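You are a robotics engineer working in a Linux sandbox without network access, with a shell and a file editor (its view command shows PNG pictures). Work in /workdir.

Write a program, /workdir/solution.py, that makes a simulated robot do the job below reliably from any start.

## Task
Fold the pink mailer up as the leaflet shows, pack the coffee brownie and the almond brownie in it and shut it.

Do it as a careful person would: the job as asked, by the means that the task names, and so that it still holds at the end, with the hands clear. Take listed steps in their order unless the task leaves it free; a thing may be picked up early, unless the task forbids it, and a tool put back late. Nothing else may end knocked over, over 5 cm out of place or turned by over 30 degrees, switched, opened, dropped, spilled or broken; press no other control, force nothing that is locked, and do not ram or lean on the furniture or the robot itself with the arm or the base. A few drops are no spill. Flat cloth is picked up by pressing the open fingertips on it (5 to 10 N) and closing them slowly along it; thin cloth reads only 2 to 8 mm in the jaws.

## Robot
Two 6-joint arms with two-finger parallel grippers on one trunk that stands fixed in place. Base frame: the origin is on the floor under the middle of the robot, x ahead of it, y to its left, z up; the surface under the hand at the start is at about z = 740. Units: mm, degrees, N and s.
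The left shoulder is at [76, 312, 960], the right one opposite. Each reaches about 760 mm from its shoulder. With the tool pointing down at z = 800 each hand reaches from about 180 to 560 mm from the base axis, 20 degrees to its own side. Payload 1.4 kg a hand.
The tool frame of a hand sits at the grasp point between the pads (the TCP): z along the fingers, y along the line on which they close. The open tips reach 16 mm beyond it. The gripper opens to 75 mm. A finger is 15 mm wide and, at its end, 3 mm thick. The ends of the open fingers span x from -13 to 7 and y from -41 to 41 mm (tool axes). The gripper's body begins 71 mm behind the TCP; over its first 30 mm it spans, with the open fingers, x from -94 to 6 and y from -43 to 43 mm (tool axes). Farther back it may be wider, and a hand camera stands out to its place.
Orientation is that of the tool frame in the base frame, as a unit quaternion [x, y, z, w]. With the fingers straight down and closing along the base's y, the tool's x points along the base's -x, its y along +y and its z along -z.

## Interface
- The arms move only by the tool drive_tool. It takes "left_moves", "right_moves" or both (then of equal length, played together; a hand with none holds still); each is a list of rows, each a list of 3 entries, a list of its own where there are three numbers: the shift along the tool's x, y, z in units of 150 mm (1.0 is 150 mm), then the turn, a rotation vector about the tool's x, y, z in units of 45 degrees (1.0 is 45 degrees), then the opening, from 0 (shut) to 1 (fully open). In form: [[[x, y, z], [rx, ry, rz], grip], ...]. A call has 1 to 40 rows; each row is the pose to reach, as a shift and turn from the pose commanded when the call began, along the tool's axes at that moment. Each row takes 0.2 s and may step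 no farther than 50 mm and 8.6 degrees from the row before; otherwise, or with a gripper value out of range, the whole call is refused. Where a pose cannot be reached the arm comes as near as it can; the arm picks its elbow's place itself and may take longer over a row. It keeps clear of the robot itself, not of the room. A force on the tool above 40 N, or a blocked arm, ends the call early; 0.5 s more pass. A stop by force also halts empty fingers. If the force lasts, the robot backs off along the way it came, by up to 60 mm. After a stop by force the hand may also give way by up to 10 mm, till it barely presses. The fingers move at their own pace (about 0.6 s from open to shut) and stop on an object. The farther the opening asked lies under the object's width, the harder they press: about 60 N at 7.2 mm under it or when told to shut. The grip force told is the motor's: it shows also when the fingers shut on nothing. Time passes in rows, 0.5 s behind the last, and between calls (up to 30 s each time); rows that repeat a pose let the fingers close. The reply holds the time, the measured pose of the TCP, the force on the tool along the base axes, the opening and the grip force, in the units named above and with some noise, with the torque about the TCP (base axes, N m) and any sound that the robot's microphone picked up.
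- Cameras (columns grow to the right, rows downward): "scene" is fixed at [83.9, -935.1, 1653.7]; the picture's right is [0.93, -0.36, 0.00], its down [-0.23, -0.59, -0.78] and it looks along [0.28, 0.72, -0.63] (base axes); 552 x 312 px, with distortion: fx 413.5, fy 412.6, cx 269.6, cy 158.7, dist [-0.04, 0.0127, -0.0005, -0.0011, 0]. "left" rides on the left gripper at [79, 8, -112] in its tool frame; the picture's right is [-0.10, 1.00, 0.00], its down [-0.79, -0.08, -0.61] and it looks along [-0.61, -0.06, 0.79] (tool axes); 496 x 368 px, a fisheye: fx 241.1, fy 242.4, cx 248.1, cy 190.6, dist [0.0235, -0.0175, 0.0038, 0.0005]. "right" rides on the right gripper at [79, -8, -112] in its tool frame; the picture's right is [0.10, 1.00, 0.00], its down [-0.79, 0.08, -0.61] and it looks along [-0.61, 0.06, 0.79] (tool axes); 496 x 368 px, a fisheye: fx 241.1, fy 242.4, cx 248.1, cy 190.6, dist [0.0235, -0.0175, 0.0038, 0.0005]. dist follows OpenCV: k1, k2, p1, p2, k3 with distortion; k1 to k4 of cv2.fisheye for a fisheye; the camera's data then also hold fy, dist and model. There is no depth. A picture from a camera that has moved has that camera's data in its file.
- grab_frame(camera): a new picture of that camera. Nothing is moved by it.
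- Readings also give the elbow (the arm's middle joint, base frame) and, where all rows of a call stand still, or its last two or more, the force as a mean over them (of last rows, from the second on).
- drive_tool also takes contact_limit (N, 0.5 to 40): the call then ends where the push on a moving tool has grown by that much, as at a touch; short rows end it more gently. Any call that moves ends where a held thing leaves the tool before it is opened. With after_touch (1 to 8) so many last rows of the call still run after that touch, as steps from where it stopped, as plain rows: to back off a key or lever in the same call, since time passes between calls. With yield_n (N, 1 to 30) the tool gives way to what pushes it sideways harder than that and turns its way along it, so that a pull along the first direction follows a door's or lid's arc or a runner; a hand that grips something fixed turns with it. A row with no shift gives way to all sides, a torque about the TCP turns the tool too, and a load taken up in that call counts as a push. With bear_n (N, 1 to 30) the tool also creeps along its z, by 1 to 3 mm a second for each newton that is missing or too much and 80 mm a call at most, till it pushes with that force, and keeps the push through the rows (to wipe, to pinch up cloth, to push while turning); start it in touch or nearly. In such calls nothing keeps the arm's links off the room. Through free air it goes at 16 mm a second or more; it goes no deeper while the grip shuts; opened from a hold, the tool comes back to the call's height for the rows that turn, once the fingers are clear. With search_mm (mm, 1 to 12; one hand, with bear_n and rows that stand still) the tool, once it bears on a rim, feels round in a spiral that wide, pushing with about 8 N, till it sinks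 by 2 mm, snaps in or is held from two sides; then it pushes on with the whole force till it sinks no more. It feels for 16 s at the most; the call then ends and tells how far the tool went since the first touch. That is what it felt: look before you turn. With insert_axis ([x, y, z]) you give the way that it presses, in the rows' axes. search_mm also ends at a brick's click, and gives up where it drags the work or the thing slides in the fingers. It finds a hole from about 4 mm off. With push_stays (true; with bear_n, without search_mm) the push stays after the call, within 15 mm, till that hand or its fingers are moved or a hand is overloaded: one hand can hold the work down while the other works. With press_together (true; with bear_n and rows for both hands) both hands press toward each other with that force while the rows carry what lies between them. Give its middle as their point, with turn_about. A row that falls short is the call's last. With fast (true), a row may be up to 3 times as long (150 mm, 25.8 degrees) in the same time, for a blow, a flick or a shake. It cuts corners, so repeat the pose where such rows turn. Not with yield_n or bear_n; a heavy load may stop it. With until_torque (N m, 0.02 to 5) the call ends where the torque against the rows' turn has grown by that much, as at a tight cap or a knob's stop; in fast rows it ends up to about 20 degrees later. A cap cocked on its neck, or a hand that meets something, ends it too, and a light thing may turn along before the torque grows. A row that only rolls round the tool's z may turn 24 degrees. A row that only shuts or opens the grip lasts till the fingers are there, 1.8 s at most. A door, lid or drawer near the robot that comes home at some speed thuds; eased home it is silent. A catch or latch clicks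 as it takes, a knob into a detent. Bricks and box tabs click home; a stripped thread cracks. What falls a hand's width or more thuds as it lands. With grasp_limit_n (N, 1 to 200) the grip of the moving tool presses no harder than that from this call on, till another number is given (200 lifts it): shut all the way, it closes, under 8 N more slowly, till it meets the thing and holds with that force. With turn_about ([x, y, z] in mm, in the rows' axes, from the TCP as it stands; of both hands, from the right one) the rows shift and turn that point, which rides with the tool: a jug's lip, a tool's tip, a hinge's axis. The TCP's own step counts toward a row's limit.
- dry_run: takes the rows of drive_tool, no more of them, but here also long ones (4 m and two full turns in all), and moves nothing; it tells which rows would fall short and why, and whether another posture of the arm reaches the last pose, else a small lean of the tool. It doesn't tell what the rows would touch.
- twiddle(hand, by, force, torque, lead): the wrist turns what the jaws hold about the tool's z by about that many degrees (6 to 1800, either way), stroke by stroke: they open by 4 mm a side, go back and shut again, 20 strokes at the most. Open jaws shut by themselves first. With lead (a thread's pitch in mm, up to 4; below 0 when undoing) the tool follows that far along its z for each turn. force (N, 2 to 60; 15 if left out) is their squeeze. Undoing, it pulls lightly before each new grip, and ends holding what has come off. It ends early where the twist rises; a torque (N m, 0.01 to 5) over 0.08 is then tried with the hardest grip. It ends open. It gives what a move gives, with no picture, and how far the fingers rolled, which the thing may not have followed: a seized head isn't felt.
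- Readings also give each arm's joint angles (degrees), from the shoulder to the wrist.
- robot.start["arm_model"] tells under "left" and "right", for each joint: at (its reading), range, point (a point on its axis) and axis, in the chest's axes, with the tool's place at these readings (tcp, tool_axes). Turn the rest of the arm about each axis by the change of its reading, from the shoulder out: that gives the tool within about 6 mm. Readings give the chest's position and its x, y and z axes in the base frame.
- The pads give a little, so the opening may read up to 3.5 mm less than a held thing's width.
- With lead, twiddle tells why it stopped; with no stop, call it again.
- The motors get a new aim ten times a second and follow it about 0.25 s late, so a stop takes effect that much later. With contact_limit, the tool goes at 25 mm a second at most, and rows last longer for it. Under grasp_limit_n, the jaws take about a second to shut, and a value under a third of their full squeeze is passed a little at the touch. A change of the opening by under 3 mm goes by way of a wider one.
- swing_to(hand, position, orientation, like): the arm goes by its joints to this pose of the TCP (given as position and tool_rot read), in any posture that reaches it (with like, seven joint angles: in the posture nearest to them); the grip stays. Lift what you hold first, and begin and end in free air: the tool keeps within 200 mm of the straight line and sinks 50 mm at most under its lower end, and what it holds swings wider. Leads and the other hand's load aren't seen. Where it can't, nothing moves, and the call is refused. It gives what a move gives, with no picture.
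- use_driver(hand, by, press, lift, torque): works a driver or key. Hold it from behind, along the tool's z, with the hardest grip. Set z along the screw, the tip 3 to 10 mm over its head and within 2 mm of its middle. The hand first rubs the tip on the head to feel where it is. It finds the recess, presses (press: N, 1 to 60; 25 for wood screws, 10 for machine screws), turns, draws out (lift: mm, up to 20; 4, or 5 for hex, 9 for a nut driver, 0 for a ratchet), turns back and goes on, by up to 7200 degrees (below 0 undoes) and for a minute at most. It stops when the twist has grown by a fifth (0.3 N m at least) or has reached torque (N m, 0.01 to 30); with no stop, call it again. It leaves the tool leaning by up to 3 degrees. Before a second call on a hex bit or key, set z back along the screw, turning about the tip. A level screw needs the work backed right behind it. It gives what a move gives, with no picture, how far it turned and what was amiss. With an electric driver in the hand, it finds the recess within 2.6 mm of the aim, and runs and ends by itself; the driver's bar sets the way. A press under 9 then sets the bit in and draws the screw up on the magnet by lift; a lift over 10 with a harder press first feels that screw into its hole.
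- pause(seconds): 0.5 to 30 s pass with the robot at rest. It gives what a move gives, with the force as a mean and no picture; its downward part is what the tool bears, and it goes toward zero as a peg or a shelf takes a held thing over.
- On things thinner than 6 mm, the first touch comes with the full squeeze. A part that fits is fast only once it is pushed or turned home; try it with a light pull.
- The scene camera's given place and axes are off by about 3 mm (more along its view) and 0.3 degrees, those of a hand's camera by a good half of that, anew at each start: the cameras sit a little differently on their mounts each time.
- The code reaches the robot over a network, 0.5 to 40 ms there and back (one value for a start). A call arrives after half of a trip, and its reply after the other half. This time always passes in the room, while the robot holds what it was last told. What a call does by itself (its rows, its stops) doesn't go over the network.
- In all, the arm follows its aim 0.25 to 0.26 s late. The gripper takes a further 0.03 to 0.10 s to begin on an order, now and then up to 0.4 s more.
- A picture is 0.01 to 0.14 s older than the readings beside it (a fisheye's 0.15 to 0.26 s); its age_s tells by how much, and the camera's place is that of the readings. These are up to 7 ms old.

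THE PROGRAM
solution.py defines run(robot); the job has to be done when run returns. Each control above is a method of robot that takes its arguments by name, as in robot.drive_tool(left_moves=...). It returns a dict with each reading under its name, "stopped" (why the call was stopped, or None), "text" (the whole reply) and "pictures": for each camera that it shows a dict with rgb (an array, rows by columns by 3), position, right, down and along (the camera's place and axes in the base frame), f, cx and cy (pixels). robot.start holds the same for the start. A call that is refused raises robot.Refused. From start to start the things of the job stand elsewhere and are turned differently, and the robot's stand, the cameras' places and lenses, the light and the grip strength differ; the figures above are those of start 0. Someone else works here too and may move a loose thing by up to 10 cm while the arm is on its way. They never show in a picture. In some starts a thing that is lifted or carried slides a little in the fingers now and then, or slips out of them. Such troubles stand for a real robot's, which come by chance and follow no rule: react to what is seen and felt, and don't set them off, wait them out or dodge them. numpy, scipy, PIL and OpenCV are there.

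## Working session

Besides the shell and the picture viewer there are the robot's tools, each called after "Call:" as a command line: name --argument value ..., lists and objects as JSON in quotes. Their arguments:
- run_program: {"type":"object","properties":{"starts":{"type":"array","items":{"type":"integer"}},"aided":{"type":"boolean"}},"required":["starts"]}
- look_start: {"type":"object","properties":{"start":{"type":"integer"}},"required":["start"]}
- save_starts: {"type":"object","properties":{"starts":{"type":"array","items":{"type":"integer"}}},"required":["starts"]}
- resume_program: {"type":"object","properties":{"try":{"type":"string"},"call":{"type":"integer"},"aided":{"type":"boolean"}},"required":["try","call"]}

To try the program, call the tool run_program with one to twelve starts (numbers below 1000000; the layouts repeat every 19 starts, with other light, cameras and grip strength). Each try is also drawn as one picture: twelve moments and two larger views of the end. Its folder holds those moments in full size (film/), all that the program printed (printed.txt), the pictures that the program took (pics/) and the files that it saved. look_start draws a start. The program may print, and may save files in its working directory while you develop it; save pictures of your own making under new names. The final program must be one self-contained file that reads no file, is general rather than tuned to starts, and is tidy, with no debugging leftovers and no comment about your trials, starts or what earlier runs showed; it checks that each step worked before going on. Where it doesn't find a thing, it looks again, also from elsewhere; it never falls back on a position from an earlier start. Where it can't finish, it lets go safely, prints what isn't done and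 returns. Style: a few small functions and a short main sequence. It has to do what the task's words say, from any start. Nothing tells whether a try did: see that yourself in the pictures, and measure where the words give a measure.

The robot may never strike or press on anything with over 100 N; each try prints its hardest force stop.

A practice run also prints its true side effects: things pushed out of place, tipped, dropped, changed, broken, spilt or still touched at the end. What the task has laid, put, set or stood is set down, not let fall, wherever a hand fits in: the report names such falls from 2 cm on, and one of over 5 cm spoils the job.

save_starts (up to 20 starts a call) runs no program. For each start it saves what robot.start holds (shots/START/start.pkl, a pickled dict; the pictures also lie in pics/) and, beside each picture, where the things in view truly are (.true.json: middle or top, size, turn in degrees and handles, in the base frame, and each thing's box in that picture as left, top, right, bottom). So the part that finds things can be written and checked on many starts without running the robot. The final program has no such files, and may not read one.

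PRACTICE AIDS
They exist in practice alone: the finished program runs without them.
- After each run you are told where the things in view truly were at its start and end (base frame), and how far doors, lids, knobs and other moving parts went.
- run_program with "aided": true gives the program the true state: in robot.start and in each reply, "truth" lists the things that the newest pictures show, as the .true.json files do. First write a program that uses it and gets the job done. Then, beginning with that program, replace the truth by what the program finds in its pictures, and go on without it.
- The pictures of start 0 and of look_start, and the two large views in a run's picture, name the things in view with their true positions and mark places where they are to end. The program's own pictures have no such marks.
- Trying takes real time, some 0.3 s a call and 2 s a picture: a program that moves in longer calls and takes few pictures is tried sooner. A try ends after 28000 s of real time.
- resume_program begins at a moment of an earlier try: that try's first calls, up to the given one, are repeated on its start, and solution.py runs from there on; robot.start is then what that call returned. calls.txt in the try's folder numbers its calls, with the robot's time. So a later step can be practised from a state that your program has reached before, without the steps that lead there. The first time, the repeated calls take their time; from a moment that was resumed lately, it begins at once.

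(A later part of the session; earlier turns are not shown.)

```bash
cd /workdir/dev; cat p9_lid.py p9z_main.py harness.py all.py mk.py
```

```text
# ---------------------------------------------------------------- the lid

LOWERED, PROPPED = 130, 133


def on_lid(hands, panel, slant, bend=0):
    """The pose of a wing or the tuck when the lid stands at this slant."""
    back = np.interp(slant, (85, 120), (85, 90))
    return folded(panel, {"back": back, "lid": slant - back, panel: bend})


def at_wing(hands, bend, slant, out=0):
    """The pose of the jaws astride a wing, or so far drawn back from it."""
    along = [-cos(48), -sin(48), 0]
    return on_lid(hands, ("wing", 1), slant, bend) @ pose([WING + 22, 190, 0], facing(along, -Y)) @ pose(-Z * out)


def fold_wings(hands):
    """Each hand takes a wing and turns it in; together they lower the lid till the wings are between the walls."""
    first = hands.angles["back"] + hands.angles["lid"]
    hands.place(*[hands.path(arm, PAD).jaws(66).swing(at_wing(hands, 22, first + 4, 90)).to(at_wing(hands, 22, first + 2, 55), pace=15)
                  for arm in hands.both], within=2.5)
    hands.play(*[hands.path(arm, PAD).to(at_wing(hands, 22, first), pace=10).jaws(6, 3).jaws(0, 3) for arm in hands.both], grasp_limit_n=25)
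    report(hands, 'gripped', 'scene')
    paths = [hands.path(arm, PAD) for arm in hands.both]
    for bend, slant in ((40, 78), (60, 82), (78, 88), (88, 98), (93, 108), (94, 119), (93, LOWERED)):
        for path in paths:
            path.to(at_wing(hands, bend, slant), push=-Z * 0.7, pace=10)
    hands.play(*[path.wait(2) for path in paths])
    report(hands, 'lowered', 'scene')


def leave_wing(hands, arm):
    hands.play(hands.path(arm, PAD).jaws(30, 3).to(at_wing(hands, 88, LOWERED), push=[0, 0, 0]).to(at_wing(hands, 84, LOWERED - 4, 75), pace=14)
               .to(leaning([220, -75, 130], 50, -35)))
    report(hands, 'left the wing', 'scene')


def prop_lid(hands, arm):
    """Lays the closed fingers across the rim, where they stop the wing's edge and so the lid."""
    prop = leaning([86, -40, 62], 43, 0, 180)
    hands.place(hands.path(arm, TOE).jaws(0).swing(pose([70, -10, 30]) @ prop).to(pose([28, 0, 10]) @ prop, pace=14), within=2)
    hands.play(hands.path(arm, TOE).to(pose(Z * 6) @ prop, pace=6).to(prop, push=-Z * 8, pace=2).wait(1))
    report(hands, 'propped', 'scene')


def pinch_tuck(hands, path, bend, slant, push):
    """Brings the near fingertip to the outside of the tuck and the far one, once it reaches, as far down the lid."""
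    reach, tilt = table(bend, (0, 48, 14), (60, 45, 8), (90, 43, 3), (130, 40, 3))
    gap = min(75, 2 * reach * cos(bend / 2) + 3)
    near = apply(on_lid(hands, "tuck", slant, bend), [10, LID + reach, -2])
    return path.jaws(gap).to(jaws_at(near, max(tilt, slant + bend / 2 - 180)) @ pose(-Y * gap / 2), push=push, pace=7)


def jaws_at(p, tilt):
    """A pose with the jaws closing across the lid's front edge, tilted towards the robot."""
    return pose(p, turn(X * tilt) @ leaning(p, 12)[:3, :3])


def tuck_in(hands, arm):
    """The jaws squeeze the tuck against the propped lid, then steer it behind the front wall."""
    other = hands.other(arm)
    leave_wing(hands, arm)
    start = pinch_tuck(hands, hands.path(arm), -16, LOWERED - 2, None).T
    hands.place(hands.path(arm).jaws(75).swing(pose([130, -10, 10]) @ start).to(pose([40, 0, 15]) @ start).to(start, pace=12), within=2.5)
    hands.play(pinch_tuck(hands, hands.path(arm), 2, LOWERED, -Z * 0.4).wait(1))
    report(hands, 'on tuck', 'scene')
    leave_wing(hands, other)
    prop_lid(hands, other)
    more = np.zeros(3)
    for bend in (10, 22, 36, 52, 68, 84, 100, 115, 130):
        axes = on_lid(hands, "tuck", PROPPED, bend)[:3, :3]
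        force = np.array([0, 0.3 + bend / 110, min(3.9, 0.8 + bend / 7)]) + more
        path = pinch_tuck(hands, hands.path(arm), bend, PROPPED, axes @ force)
        hands.play(path.wait(1))
        more += 0.5 * (arm.felt() @ path.frame[:3, :3] @ axes - force) * [0, 1, 1]
    report(hands, f'tuck folded {more}', 'scene')
    hands.play(hands.path(arm).to(push=[0, 0.5, -1.5], rows=3))
    hands.play(hands.path(other, TOE).to(push=[0, 0, 0]).by([35, 0, 3], pace=9).by([50, 0, 30]))
    report(hands, 'unpropped', 'scene')
    path = hands.path(arm)
    for slant in (142, 150, 156, 161):
        pinch_tuck(hands, path, 130, slant, [0, -0.3, -1.8])
    for slant, gap, tilt in ((162, 40, 27), (164, 54, 8), (170, 70, 0), (177, 70, -6), (183, 70, -8)):
        far = apply(on_lid(hands, "tuck", slant), [10, LID - 40, -2])
        path.jaws(gap).to(jaws_at(far, tilt) @ pose(Y * gap / 2), push=-Z * 3.5, pace=7)
    hands.play(path.to(push=-Z * 7).wait(2))
    report(hands, 'pressed', 'scene')
    hands.play(lift_off(hands, arm, 60))
    report(hands, 'lid free', 'scene')


# ---------------------------------------------------------------- the job

WORK = 435
SIDE_WALL = ("outer", "rim", "inner")


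def bend(hands, step, arm, expected, least):
    """Repeats a step till the panels that it bends are seen to stand at this angle at least."""
    for _ in range(5):
        bring(hands)
        try:
            step(hands, arm)
        except Bumped:
            withdraw(hands)
        locate(hands, expected)
        if min(hands.angles[name] for name, angle in expected.items() if angle > least) > least:
            return
    raise NotDone(f"step {step.__name__} did not bend the card far enough")


def clear_table(hands):
    for name in hands.brownies:
        clear_away(hands, name)
    locate(hands)


def back_station(hands, room):
    """The back wall is worked where that much room is left before the leaflet; turned a little where it is far off."""
    x = min(hands.far - room, WORK - 10)
    return x, -90 - np.clip((x - 385) / 4, 0, 10)


def begin_back(hands):
    hands.station = back_station(hands, 312) if hands.far > 630 else (hands.far - 290, -55)
    bring(hands)
    if min(len(arm.sights) for arm in hands.both) < 7:
        calibrate(hands)
        locate(hands)
    bend(hands, loosen_back, hands.right, {"back": 20}, 11)
    hands.station = back_station(hands, 312)
    bend(hands, start_back, hands.right, {"back": 45, "lid": -5}, 30)


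def raise_back(hands):
    if hands.box[0, 3] < 375:
        hands.station = back_station(hands, 228)
    bend(hands, finish_back, hands.right, {"back": 73}, 56)
    hands.station = WORK, -90


def raise_front(hands):
    for arm in hands.both:
        bend(hands, loosen_side, arm, {("inner", arm.side): 16}, 10)
    bend(hands, loosen_front, hands.right, {"front": 16}, 9)
    bend(hands, push_front, hands.right, {"front": 74}, 58)


def turn_ears(hands):
    for arm in hands.both:
        bend(hands, fold_ears, arm, {("front ear", arm.side): 85, ("back ear", arm.side): 85}, 60)


def raise_side(hands, arm):
    """Rolls a side up till it clicks, while the other hand holds the far ears or the far side."""
    other, second = hands.other(arm), bool(hands.locked)
    for _ in range(3):
        hands.heard = ""
        try:
            take_side(hands, other) if second else square_walls(hands, arm)
            hands.angles.update(front=88, back=88)
            fold_ear(hands, arm, "back")
            roll_side(hands, arm)
            lock_side(hands, arm, None if second else other)
            let_go(hands, arm, *[other] * second)
        except Bumped:
            withdraw(hands)
        if "click" in hands.heard:
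            names = [(name, arm.side) for name in (*SIDE_WALL, "front ear", "back ear")]
            hands.angles.update(dict.fromkeys(names, 90))
            hands.locked.update(names, ["front"])
            return locate(hands)
        locate(hands, {(name, arm.side): 60 for name in SIDE_WALL})
    raise NotDone(f"the {arm.name} side wall did not click home")


def raise_sides(hands):
    raise_side(hands, hands.right)
    raise_side(hands, hands.left)


def pack_both(hands):
    pack(hands, "almond", 31, -14)
    pack(hands, "coffee", -19, 3)


def shut_lid(hands):
    locate(hands)
    fold_wings(hands)
    tuck_in(hands, hands.right)
    hands.angles.update({"back": 88, ("wing", 1): 90, ("wing", -1): 90})
    locate(hands, {"lid": 90, "tuck": 88})


STEPS = (calibrate, clear_table, begin_back, raise_back, raise_front, turn_ears, raise_sides, pack_both, shut_lid)


def run(robot):
    hands = Hands(robot)
    try:
        for step in STEPS:
            step(hands)
    except (NotDone, robot.Refused) as trouble:
        print(f"Not done, from {step.__name__} on: {trouble}")
# ---- development harness
import pickle, time, base64, sys, os, traceback
np.set_printoptions(precision=1, suppress=True, linewidth=200)
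LOGF = None
PICS = False       # report() takes a scene picture
SUPERVISE = True   # a wrong measure is replaced by the truth
def log(*a):
    global LOGF
    if LOGF is None: LOGF = open('log.txt', 'w')
    print(*a, file=LOGF, flush=True)
NOTES = []
def note(*a): NOTES.append(' '.join(map(str, a)))
def notes(): s = '; '.join(NOTES); NOTES.clear(); return s
class Spy:
    def __init__(s, robot, n=0):
        s.robot, s.start, s.Refused, s.n, s.truth, s.shots, s.hands, s.t, s.fits, s.when = robot, robot.start, robot.Refused, n, {}, [], None, 0, [], {}
        s.note(robot.start)
    def note(s, r, picture=True):
        if picture:
            s.fresh = {t['name'].replace('pink mailer ', ''): t for t in r.get('truth') or []}
            s.truth.update(s.fresh); s.when.update(dict.fromkeys(s.fresh, s.n))
        s.t = r.get('t', s.t)
    def __getattr__(s, name):
        def call(**k):
            r = getattr(s.robot, name)(**k); s.n += 1; s.note(r, name == 'grab_frame')
            if r.get('stopped'): log(f'  #{s.n} STOPPED', r['stopped'][:110], '@', where())
            extra = [l for l in r['text'].split('\n') if l and not l.startswith(('left_', 'right_', 'chest', 't:', 'left joints', 'right joints', 'taken', 'stops so far', 'stopped in'))]
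            if extra and name != 'dry_run': log(f'  #{s.n} t={s.t}', extra, '@', where())
            if name == 'grab_frame':
                p = r['pictures'][k['camera']]; arm = getattr(s.hands, k['camera'], None)
                s.shots.append(dict(n=s.n, cam=k['camera'], pic=p, truth=dict(s.fresh), tools={a.name: (a.place, a.gap) for a in s.hands.both}, box=s.hands.box, at=where()))
            return r
        return call
    def dump(s): pickle.dump(s.shots, open('shots.pkl', 'wb')); pickle.dump(s.fits, open('fits.pkl', 'wb'))
def where():
    f, out = sys._getframe(2), []
    while f and f.f_code.co_name not in ('experiment', 'run'):
        if f.f_code.co_name not in ('send', 'play', 'place', 'look', '<lambda>', 'report', 'call', 'spied'): out.append(f'{f.f_code.co_name}:{f.f_lineno - f.f_code.co_firstlineno}')
        f = f.f_back
    return '<'.join(out[:3])
plain_look = Hands.look
def spied_look(self, arm=None):
    camera = plain_look(self, arm); self.robot.shots[-1]['pose'] = camera.pose; camera.n = self.robot.n
    return camera
spied_look.__code__ = spied_look.__code__.replace(co_name='look')
Hands.look = spied_look
LONG = {'front': 'front wall', 'back': 'back wall', 'lid': 'lid', 'tuck': 'tuck flap', **{(k, s): w + ' ' + n for s, w in ((1, 'right'), (-1, 'left')) for k, n in {'front ear': 'front ear', 'back ear': 'back ear', 'wing': 'lid wing', 'outer': 'outer wall', 'rim': 'wall top', 'inner': 'inner wall'}.items()}}
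SHORT = {n: {'front': 'F', 'back': 'B', 'lid': 'Lid', 'tuck': 'Tk'}.get(n) or 'LR'[n[1] > 0] + {'front ear': 'fe', 'back ear': 'be', 'wing': 'w', 'outer': 'o', 'rim': 'r', 'inner': 'i'}[n[0]] for n in LONG}
def angles(spy):
    m = spy.fresh.get('pink mailer')
    now = {SHORT[n]: round(spy.fresh[l]['now']) for n, l in LONG.items() if 'now' in spy.fresh.get(l, {})}
    if m: now['box'] = '%d,%d,%d,%d' % (*m['centre'][:2], m['yaw'], m['tilt'])
    for b in ('almond', 'coffee'):
        t = spy.fresh.get(b + ' brownie')
        if t: now[b[:3]] = '%d,%d,%d,%d' % (*np.round(np.array(t['centre']) / 2) * 2, t['yaw'])
    old = vars(spy).setdefault('told', {}); new = {k: v for k, v in now.items() if (v != old.get(k) if isinstance(v, str) else abs(v - old.get(k, 0)) > 1)}; old.update(new)
    return ' '.join(f'{k}={v}' for k, v in new.items())
def report(hands, tag, cam=None):
    spy = hands.robot
    if cam and PICS: hands.look()
    B = inv(hands.box)
    log(f'#{spy.n} {tag}:', angles(spy) if cam else '', *[f'| {a.name[0]} tip{ints(apply(B @ a.place, a.point))} off{ints(B[:3, :3] @ (apply(a.place, a.point) - apply(a.aim, a.point)))} F{ints(B[:3, :3] @ a.felt())} g{a.gap:.0f}' for a in hands.both if a.place[2, 3] < 930 and moved(a)])
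def moved(a):
    old = getattr(a, 'reported', None); now = np.r_[a.place[:3, 3], a.gap, a.push]
    if old is None or abs(now - old).max() > 1.5: a.reported = now; return True
def ints(v): return '(' + ','.join(str(int(round(x))) for x in v) + ')'
def true_state(spy, since):
    T = {k: v for k, v in spy.truth.items() if spy.when[k] >= since}; Q, A = [], []
    for n, p, a in [('front wall', -1j * END, -1), ('back wall', 1j * END, 1), ('right outer wall', SIDE, -1j), ('left outer wall', -SIDE, 1j)]:
        if n in T: Q.append((complex(*T[n]['pivot'][:2]), p)); A.append(complex(*T[n]['axis'][:2]) / a)
    if 'pink mailer' in T: Q.append((complex(*T['pink mailer']['centre'][:2]), 0)); A.append(np.exp(1j * np.radians(T['pink mailer']['yaw'])))
    if not Q: return None, {}
    r = np.mean(A); r /= abs(r); c = np.mean([q - r * p for q, p in Q])
    return lying(c.real, c.imag, np.degrees(np.angle(r))), {n: T[l]['now'] for n, l in LONG.items() if l in T}
plain_fit = fit_mailer
def fit_mailer(cameras, box, angles_, unsure=(), locked=()):
    t0 = time.process_time(); out = plain_fit(cameras, box, angles_, unsure, locked); spy = SPY; t0 = time.process_time() - t0
    B, A = true_state(spy, cameras[0].n)
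    if B is not None and not cameras[0].fisheye: spy.hands.seen_off = out[0] @ inv(B)
    off = getattr(spy.hands, 'off', np.eye(4))
    spy.fits.append(dict(ns=[c.n for c in cameras], box=box, angles=dict(angles_), unsure=list(unsure), locked=set(locked), out=out, true=(B, A), off=off))
    if B is not None and cameras[0].fisheye: B = off @ B
    if NOTES: log('   .', notes())
    if B is None:
        log(f'#{spy.n} fit {out[2]:.2f} at {ints([*out[0][:2, 3], heading(out[0][:, 0])])}', ' '.join(f'{SHORT[n]}={a:.0f}' for n, a in out[1].items() if n in SHORT and a)); return out
    d = apart(np.eye(4), inv(B) @ out[0])
    log(f'#{spy.n} fit {out[2]:.2f} {t0:.1f}s true{ints([*B[:2, 3], heading(B[:, 0])])} err({d[0]:.1f},{d[1]:.1f},{d[5]:.1f})', ' '.join(f'{SHORT[n]}={a:.0f}' + (f'[{out[1][n]:.0f}]' if abs(out[1][n] - a) > 3 else '') for n, a in A.items() if abs(a) > 3 or abs(out[1][n]) > 3))
    if SUPERVISE and cameras[0].fisheye and (np.hypot(*d[:2]) > 5 or abs(d[5]) > 2.5 or out[2] < 0.7 or any(abs(out[1][n] - A[n]) > 12 for n in A if n in unsure)):
        log('   SUPERVISED'); return B, {**out[1], **{n: a for n, a in A.items() if abs(a) > 3}}, 1
    return out
plain_blank = fit_blank
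def fit_blank(*a):
    SPY.hands.off = getattr(SPY.hands, 'seen_off', np.eye(4)); return plain_blank(*a)
plain_brownie = find_brownie
def find_brownie(camera, name, *a, **k):
    out = plain_brownie(camera, name, *a, **k); t = SPY.fresh.get(name + ' brownie')
    if t or out is not None:
        true = t and np.r_[apply(getattr(SPY.hands, 'off', np.eye(4)), t['centre'])[:2], t['yaw']]; got = None if out is None else np.r_[out[:2, 3], heading(out[:, 0])]
        log(f'#{SPY.n} {name} true {ints([*t["centre"], t["yaw"], t["tilt"]]) if t else None}', 'not found' if out is None else f'err {np.r_[(got - true)[:2], (got[2] - true[2] + 90) % 180 - 90]}' if t else f'got {got}', notes())
    return out
def checkpoint(hands, tag):
    spy = hands.robot
    state = {k: v for k, v in vars(hands).items() if k not in ('robot', 'left', 'right', 'both', 'reply', 'play', 'give_up')}
    pickle.dump(dict(n=spy.n, t=spy.t, tag=tag, state=state, arms=[vars(a) for a in hands.both]), open(f'ck_{tag}.pkl', 'wb')); log(f'== checkpoint {tag} call {spy.n} t={spy.t}')
RESUME = []
def begin(robot):
    global SPY
    cks = [pickle.loads(base64.b64decode(r)) for r in RESUME]
    ck = min(cks, key=lambda c: abs(c['t'] - robot.start['t']) / 20 + sum(np.linalg.norm(a['reading'][:3, 3] - robot.start[a['name'] + '_position']) for a in c['arms'])) if cks and robot.start['t'] > 1 else None
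    SPY = spy = Spy(robot, ck['n'] if ck else 0)
    if not ck:
        hands = Hands(spy)
    else:
        hands = Hands.__new__(Hands); hands.robot = spy; vars(hands).update(ck['state'])
        hands.both = hands.left, hands.right = Arm.__new__(Arm), Arm.__new__(Arm)
        for a, v in zip(hands.both, ck['arms']): vars(a).update(v)
    spy.hands = hands; spy.tag = ck and ck['tag']
    return hands
def steps(hands, last=None):
    names = [s.__name__ for s in STEPS]
    for step in STEPS[names.index(hands.robot.tag) if hands.robot.tag else 0:]:
        checkpoint(hands, step.__name__); step(hands)
        if step.__name__ == last: break
    checkpoint(hands, 'end')
def run(robot):
    t0 = time.time(); hands = begin(robot)
    try: experiment(hands)
    except Exception as e:
        log('FAILED', repr(e), '@', '<'.join(f'{f.name}:{f.lineno}' for f in traceback.extract_tb(e.__traceback__)[:1:-1])); print(repr(e)[:200])
    hands.robot.dump(); log('wall', round(time.time() - t0), 'sim', hands.robot.t)
def traced(hands, n, cam='scene', least=12):
    """long paths are played n rows at a time, with a report after each part"""
    def play(*paths, **o):
        count = max(len(p.rows) for p in paths)
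        if count < least or not any(r[2].any() and r[2][2] > -12 for p in paths for r in p.rows): return Hands.play(hands, *paths, **o)
        rows = [p.wait(count - len(p.rows)).rows for p in paths]
        for i in range(0, count, n):
            for p, r in zip(paths, rows): p.rows = r[i:i + n]
            Hands.play(hands, *paths, **o); report(hands, f'row {i + n}', cam)
    if n: hands.play = play
    else: vars(hands).pop('play', None)
def experiment(hands):
    steps(hands)
#!/usr/bin/env python3
"""mk.py experiment [run:checkpoint ...]: builds solution.py for a development run"""
import sys,glob,base64,pickle
src=''.join(open(f).read() for f in sorted(glob.glob('/workdir/dev/p[0-9]*_*.py')))+open('/workdir/dev/harness.py').read()+open(f'/workdir/dev/{sys.argv[1]}.py').read()
R=[]
for a in sys.argv[2:]:
    run,tag=a.split(':'); f=sorted(glob.glob(f'/workdir/runs/{run}*'))[0]+f'/ck_{tag}.pkl'; b=open(f,'rb').read()
    R.append(base64.b64encode(b).decode()); print('resume',f.split('/')[-2],'call',pickle.loads(b)['n'])
src=src.replace('RESUME = []','RESUME = %r'%R)
compile(src,'solution.py','exec'); open('/workdir/solution.py','w').write(src)
```

```bash
cd /workdir/dev; cat loc.py chain.py t5.py geo.py; wc -l sim.py
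```

```text
"""helpers to run solution pieces on my own model"""
import sys,glob,time; sys.path.insert(0,'/workdir/dev')
from sim import *
def program():
    G={}; exec(compile(''.join(open(f).read() for f in sorted(glob.glob('/workdir/dev/p[0-9]*_*.py')))+open('/workdir/dev/harness.py').read(),'prog','exec'),G); G['STEP']=False; return G
def setup(sim,G=None,quiet=False,park=True):
    G=G or program(); G['log']=(lambda *a:None) if quiet else print; hands=G['begin'](sim); hands.box=pose(np.r_[sim.box()[:2,3],741.5],turn(Z*heading(sim.box()[:3,0])))
    def report(hands,tag,cam=None):
        sim.snap(tag)
        if quiet: return
        hands.robot.note(dict(truth=sim.truth())); B=inv(hands.box)
        print(f'{tag}:',short(sim.angles()),*[f'| {a.name[0]} off{(B[:3,:3]@(apply(a.place,a.point)-apply(a.aim,a.point))).round().astype(int)} g{a.gap:.0f}' for a in hands.both if a.place[2,3]<860 and a.push[2]>-17],'||',' '.join(w for w in sim.said().split() if not(w[1]=='_' and '>floor' in w)))
    G['report']=report; G['checkpoint']=lambda *a: None
    if park: hands.place(*[G['Path'](a).jaws(0).swing(G['spot']([330,380,170])) for a in hands.both],within=9)
    return G,hands
import multiprocessing as mp
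def short(A,least=3):
    return ' '.join(f'{tag(n).replace("_ear","E").replace("front","F").replace("back","B")}={A[n]:.0f}' for n in HINGES if abs(A[n])>least)
def limits(G,hands,sim):
    """watches commanded rows for joint limits, the trunk and the other arm"""
    worst=sim.worst=dict(limit=99,told=999,trunk=999); row=G['Arm'].row
    def watched(a,q,*r):
        T=row(a,q,*r); a.told=a.inverse(T); a.k=getattr(a,'k',0)+1
        worst['limit']=min(worst['limit'],(q-LOW).min(),(HIGH-q).min(),q[2]-21)
        if a.k%3==0:
            A=a.balls(a.told,a.grip*75)[7:]; worst['trunk']=min(worst['trunk'],(np.linalg.norm(np.maximum(0,abs(A[:,:3]-[10,0,820])-[150,445,35]),axis=1)-A[:,3]).min())
        a.trail=getattr(a,'trail',[])+[(a.told,a.grip)]
        return T
    G['Arm'].row=watched; play=G['Hands'].play
    def played(h,*p,**o):
        for a in h.both: a.trail=[(getattr(a,'told',a.q),a.grip)]
        r=play(h,*p,**o); n=max(len(a.trail) for a in h.both)
        for i in list(range(1,n,2))+[n-1]: worst['told']=min(worst['told'],G['clearance'](*[a.balls(a.trail[min(i,len(a.trail)-1)][0],a.trail[min(i,len(a.trail)-1)][1]*75) for a in h.both]))
        if not r: sim.stops=getattr(sim,'stops',0)+1
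        return r
    G['Hands'].play=played
MU=[0.7,0.45]
def world(seed,box,angles,noise=1.0,code='',quiet=True):
    r=np.random.default_rng(seed+1000); k=noise if seed else 0
    A={n:(lambda a:a+(r.normal(0,1.5)*k if 5<abs(a)<88 else 0))(angles.get(n,angles.get(n[0],0))) for n in HINGES}
    sim=Sim(np.array(box)+k*r.normal(0,[5,5,1.5]),A,seed,k,mu=MU[0]+0.15*k*r.uniform(-1,1),mucard=MU[1]+0.25*MU[1]*k*r.uniform(-1,1),stiff=1+0.1*k*r.uniform(-1,1))
    G=program(); exec(code,G); G,hands=setup(sim,G,quiet); limits(G,hands,sim)
    def locate(h,guess=None):
        h.box=pose(np.r_[sim.box()[:2,3]+k*r.normal(0,1.2,2),741.5],turn(Z*(heading(sim.box()[:3,0])+k*r.normal(0,.4))))
        h.angles={n:a+k*r.normal(0,1.5) for n,a in sim.angles().items()}
    G['locate']=locate; locate(hands); sim.touch={}; sim.t0=sim.d.time; sim.b0=sim.box(); G['sim']=sim
    return sim,G,hands
def summary(sim,hide=()):
    T={}
    for(a,b),F in sim.touch.items():
        if a[1]=='_' and F>1: k=a.rstrip('+-0123')+'>'+b; T[k]=max(T.get(k,0),F)
    D=inv(sim.b0)@sim.box()
    return f"{short(sim.angles())} | moved {D[0,3]:.0f},{D[1,3]:.0f},{heading(D[:3,0]):.0f} {'LOCK'*sum(sim.locked.values())} {'STOP'*getattr(sim,'stops',0)} t{sim.d.time-sim.t0:.0f} "+' '.join(f'{k}{v:.0f}' for k,v in sim.worst.items() if v<dict(limit=1,told=25,trunk=35)[k])+' | '+' '.join(f'{k}:{F:.0f}' for k,F in T.items() if k not in hide)
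def _one(a):
    seed,box,angles,noise,code,hide=a; sim,G,hands=world(seed,box,angles,noise,code)
    try: G['step'](hands)
    except G['NotDone'] as e: return f'{seed}: NOTDONE {e} '+summary(sim,hide)
    return f'{seed}: '+getattr(sim,'note','')+summary(sim,hide)
def trials(code,box,angles,seeds=range(6),noise=1.0,hide=()):
    with mp.Pool(2) as p:
        for line in p.imap(_one,[(s,box,angles,noise,code,hide) for s in seeds]): print(line[:260])
def show(code,box,angles,seed=0,noise=1.0,**view):
    sim,G,hands=world(seed,box,angles,noise,code,quiet=False); G['STEP']=True
    try: G['step'](hands)
    except G['NotDone'] as e: print('NOTDONE',e)
    print(summary(sim)); sim.sheet(**view); return sim
def trace(sim,every=2,least=0.3,skip=()):
    """prints contacts as they change"""
    run=sim.run; st=dict(n=0,last=None)
    def traced(seconds,*a,**k):
        r=run(seconds,*a,**k); st['n']+=1; C={k:v for k,v in sim.contacts()[0].items() if v[0]>least and not any(k[0].startswith(x) for x in skip)}; keys=frozenset((a.rstrip('0123'),b) for a,b in C)
        if keys!=st['last'] or(keys and st['n']%every==0): print(f'  t{sim.d.time-sim.t0:.1f}',short(sim.angles()),'|',' '.join(f"{a}>{b}:{F:.1f}@{p[0]:.0f},{p[1]:.0f},{p[2]:.0f}" for(a,b),(F,p) in C.items()))
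        st['last']=keys; return r
    sim.run=traced
"""kinematic dry run: trunk, limit, arm-arm clearance, leaflet need, the low zone, and hand-panel nearness"""
import sys,glob; sys.path.insert(0,'/workdir/dev')
from util import *
def program(extra=''):
    G={}; exec(compile(''.join(open(f).read() for f in sorted(glob.glob('/workdir/dev/p[0-9]*_*.py')))+open('/workdir/dev/spheres.py').read()+extra,'prog','exec'),G)
    G.update(report=lambda *a,**k:None,note=lambda *a:None); return G
class Fake:
    start=start(17)
def rig(G):
    H=G['Hands']; W={}
    def reset(): W.clear(); W.update(told=999,arms=999,trunk=999,limit=99,far=0,table=99,low=[],t=0,at={})
    def play(self,*paths,**o):
        n=max(len(p.rows) for p in paths)
        for p in paths: p.wait(n-len(p.rows))
        f=sys._getframe(1)
        while f.f_code.co_name in('place','play','<lambda>'): f=f.f_back
        for i in range(n):
            for p in paths:
                a=p.arm; a.told=a.inverse(a.row(*p.rows[i])); a.angles=a.q; a.gap=a.grip*75 if a.grip or o.get('grasp_limit_n')!=20 and a.gap!=40 else 40; a.reading=a.forward(a.q)
            lim=min(min((p.arm.q-G['LOW']).min(),(G['HIGH']-p.arm.q).min(),p.arm.q[2]-21) for p in paths); v=dict(limit=lim)
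            if i%2==0 or i==n-1:
                B=[a.balls(a.q,a.grip*75) for a in self.both]; A=np.vstack([b[7:] for b in B])
                v.update(told=G['clearance'](*[a.balls(getattr(a,'told',a.q),a.grip*75) for a in self.both]),arms=G['clearance'](*B),
                   trunk=(np.linalg.norm(np.maximum(0,abs(A[:,:3]-[10,0,820])-[150,445,35]),axis=1)-A[:,3]).min(),table=(A[:,2]-A[:,3]-740)[A[:,3]>3].min())
                W['far']=max(W['far'],(A[:,0]+A[:,3]/.875-(A[:,2]-740)*.554)[abs(A[:,1])-A[:,3]<300].max(initial=0)); W['low'].append(A[A[:,2]-A[:,3]<772])
            for k in v:
                if v[k]<W[k]: W[k]=v[k]; W['at'][k]=f'{f.f_code.co_name}:{f.f_lineno-f.f_code.co_firstlineno}.{i}/{n}'
        W['t']+=n*.2+.5; self.heard='click'
    H.play=play; H.place=lambda self,*p,**k: play(self,*p); G['Arm'].felt=lambda a:a.push; H.look=lambda *a: None
    def fresh(x,y,yaw,angles,st=None):
        if st: Fake.start=st
        h=H(Fake); h.box=G['pose']([x,y,741.5],G['turn'](G['Z']*yaw)); h.angles={n:angles.get(n,angles.get(n[0],0)) for n in G['PANELS']}
        reset()
        if not st: h.play(*[G['Path'](a,G['over_mailer'](h)).jaws(0).swing(G['SURVEY']) for a in h.both]); reset()
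        return h
    return fresh,W,reset
def line(W,far):
    return f"t{W['t']:.0f} "+(f"far+{W['far']-far:.0f} " if W['far']>far-5 else '')+' '.join(f"{k}={W[k]:.0f}@{W['at'][k]}" for k,l in dict(told=14,arms=10,trunk=28,limit=.01,table=2).items() if W[k]<l)
FOOT=[698,770,704,654,716,769,822,642,752,592,675,708,613,722,768,708,817,700,610]
def whole(s):
    G=program(); fresh,W,reset=rig(G); T=truth(s); m=T['pink mailer']; h=fresh(*m['centre'][:2],m['yaw'],{},start(s)); h.far=FOOT[s]
    h.brownies={n:G['lying'](*T[n+' brownie']['centre'][:2],T[n+' brownie']['yaw']) for n in('almond','coffee')}
    G['see_table']=lambda h:G['stand_aside'](h,*h.both); G['fit_blank']=lambda *a:None; G['find_brownie']=lambda c,n,*a:h.brownies[n]
    G['fit_mailer']=lambda c,b,a,u=(),l=():(b,a,1)
    class C: pose=np.eye(4); card=np.zeros((9,9),np.float32); project=lambda p:p[:,:2]*0
    G['Hands'].look=lambda *a:C; out=[]
    def cal(h):
        G['stand_aside'](h,*h.both)
        for a in h.both:
            fr=G['over_mailer'](h,(340,-30-40*a.side),(400,30-40*a.side)); V=[v for v in G['VIEWS'] if G['Path'](a,fr).room(v)>2]; a.sights=[0]*9
            if len(V)<9: out.append(f'   views {a.name} {len(V)}')
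            for v in V: h.place(G['Path'](a,fr).swing(v))
            h.play(G['Path'](a,fr).swing(G['SURVEY'])); G['stand_aside'](h,a)
    total=0
    for step in (cal,)+G['STEPS'][1:]:
        reset()
        try: step(h)
        except G['NotDone'] as e: out.append(f'   {step.__name__} NOTDONE {e}')
        l=line(W,h.far); total+=W['t']
        if len(l.split())>1: out.append(f'   {step.__name__} {l}')
    return f'{s} F{h.far} t{total:.0f}\n'+'\n'.join(out)
if __name__=='__main__':
    import multiprocessing as mp
    with mp.Pool(2) as p:
        for l in p.imap(whole,map(int,sys.argv[1:])): print(l)
from geo import *
from chain import program
P=program(); table=P['table']; leaning=P['leaning']
RA=P['Arm'](ST,'right')
def room(T,x=435): return RA.room(pose([x,0,741.5],turn(Z*-90))@T)
def wing_gap(T,g,slant):
    A={'back':92,'lid':slant-92}; Pn,N=hand_points(g); Q=apply(T,Pn); d=np.minimum(panel_dist(('wing',1),A,Q),panel_dist('lid',A,Q)); k=d.argmin()
    return d[k]
def roll(pitches,v=24):
    K=[]
    for (outer,bend,reach,gap,lean,pitch,inward,down),pitch in zip(P['ROLL'],pitches):
        A={("outer",1):outer,("rim",1):bend/2,("inner",1):bend/2}
        touch=apply(folded(("inner",1),A),[INNER+reach,v,-2])
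        K.append((P['sideways'](touch,lean,pitch)@pose(-Y*gap/2)@pose(-P['PAD']),gap,A))
    S=[(between(T0,T1,s),g0+(g1-g0)*s) for (T0,g0,_),(T1,g1,_) in zip(K,K[1:]) for s in(0,.5)]
    print(pitches)
    for slant in(90,98,104): print(' wing',slant,[round(wing_gap(T,g,slant)) for T,g in S[6:]])
    print(' room',[round(min(room(T,x) for x in(425,445))) for T,_,_ in K]); print(' cam z',[round(apply(T,[80,0,-118])[2]) for T,_,_ in K], 'trunk',round(min(apply(T,[80,0,-118])[1] for T,_,_ in K)+435-160))
roll([r[5] for r in P['ROLL']])
roll([20,24,28,33,39,44,47,48,48,48,48])
roll([24,28,33,38,44,48,50,50,49,48,48])
def ear_key(angle,Y0,wall=88,reach=40,high=42):
    panel=folded(('back ear',1),{'back':wall,('back ear',1):angle}); yaw,lean=table(angle,*Y0)
    return leaning(apply(panel,[EAR+reach,END+high,-5]),lean,yaw,-90)@pose(-TIP)
for Y0 in(((30,-3,42),(90,-40,42),(160,-68,42)),((30,-15,54),(90,-45,54),(160,-72,52)),((30,-25,54),(90,-52,54),(160,-75,50)),((30,-25,60),(90,-50,60),(160,-72,56))):
    print(Y0); S=[ear_key(a,Y0) for a in(20,40,60,80,100,130,160)]
    for slant in(88,98,104): print(' wing',slant,[round(wing_gap(T,0,slant)) for T in S])
    print(' room',[round(min(room(T,x) for x in(425,445))) for T in S],[near(T,0,{'back':90,'front':90,('front ear',1):90,('front ear',-1):90,('back ear',-1):85},skip=[('back ear',1),('wing',1),'lid'],limit=15) for T in S])
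"""design helpers: hand surface points against the card's panels"""
import sys,pickle; sys.path.insert(0,'/workdir/dev')
from util import *
G=load('p1_math','p2_arm','p3_cam','p4_model'); globals().update(G)
def thick(z): return np.interp(-z,[-16,0,20,40,60],[3,5,11.5,21,32])
def hand_points(gap):
    P=[];N=[]
    for z in np.arange(16,-61,-4.):
        lo=np.interp(-z,[-16,38,53],[-8,-60,-100])
        for x in np.linspace(4,lo,max(3,int((4-lo)/6))):
            for s in(1,-1):
                for y in(0,thick(z)): P.append((x,s*(gap/2+y),z)); N.append('finger')
    for x in np.linspace(-94,6,15):
        for y in np.linspace(-43,43,13):
            for z in(-71,-81,-91,-101):
                P.append((x,y,z)); N.append('body')
    for a in range(0,360,30):
        for z in range(-100,-200,-15): P.append((-44+30*cos(a),30*sin(a),z)); N.append('motor')
    for x in(64,80,96):
        for y in(-18,0,18):
            for z in(-102,-118,-134): P.append((x,y,z)); N.append('cam')
    for x in range(4,64,8): P.append((x,0,-121)); N.append('cam')
    return np.array(P,float),np.array(N)
def panel_dist(name,angles,P):
    q=apply(inv(folded(name,angles)),P); o=np.array(PANELS[name][3],float); a=o; b=np.roll(o,-1,0); e=b-a
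    d=q[:,None,:2]-a; t=np.clip((d*e).sum(2)/((e*e).sum(1)+1e-9),0,1); dd=np.linalg.norm(d-t[...,None]*e,axis=2).min(1)
    cross=((a[:,1]>q[:,None,1])!=(b[:,1]>q[:,None,1]))&(q[:,None,0]<a[:,0]+(q[:,None,1]-a[:,1])*e[:,0]/(e[:,1]+1e-12))
    return np.hypot(np.where(cross.sum(1)%2,0,dd),q[:,2])-1.5
def near(T,gap,angles,skip=(),limit=10):
    """T in the box frame"""
    P,N=hand_points(gap); P=apply(T,P); out={}
    for n in PANELS:
        if n in skip: continue
        d=panel_dist(n,angles,P)
        if d.min()<limit: out[n if isinstance(n,str) else n[0]+('R' if n[1]>0 else 'L')]=f'{N[d.argmin()]}{d.min():.0f}'
    m=(N!='finger')|(hand_points(gap)[0][:,2]<-5)
    if P[m,2].min()<limit: out['table']=f'{N[m][P[m,2].argmin()]}{P[m,2].min()+1.5:.0f}'
    return out
ST=start(17); L,R=Arm(ST,'left'),Arm(ST,'right')
def box_at(x,y,yaw): return pose([x,y,741.5],turn(Z*(yaw-90)))
def tool(p,along,camera,tip=TIP):
    Rm=facing(along,camera); return pose(np.asarray(p,float)-Rm@np.asarray(tip,float),Rm)
def trunk(arm,T,gap=0):
    A=arm.balls(arm.joints_for(T),gap)[7:]; return (np.linalg.norm(np.maximum(0,abs(A[:,:3]-[10,0,820])-[150,445,35]),axis=1)-A[:,3]).min()
def aimed(lean,yaw,cam=-Y):
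    """hand's top leans towards +u by lean, then the whole hand is yawed about z"""
    Rm=turn(Z*yaw); return Rm@np.array([-sin(lean),0,-cos(lean)]),Rm@np.asarray(cam,float)
def mir(T): return np.diag([-1.,1,1,1])@T@np.diag([1.,-1,1,1])
def lean(u,v): return unit([-np.tan(np.radians(u)),-np.tan(np.radians(v)),-1])
def both(box,TL,TR,gl=0,gr=0): return clearance(L.balls(L.joints_for(box@TL),gl),R.balls(R.joints_for(box@TR),gr))
def key(T,tip=TIP): return T@pose(-np.asarray(tip,float))
CORNER=np.array([4.,0,16])
175 sim.py
```

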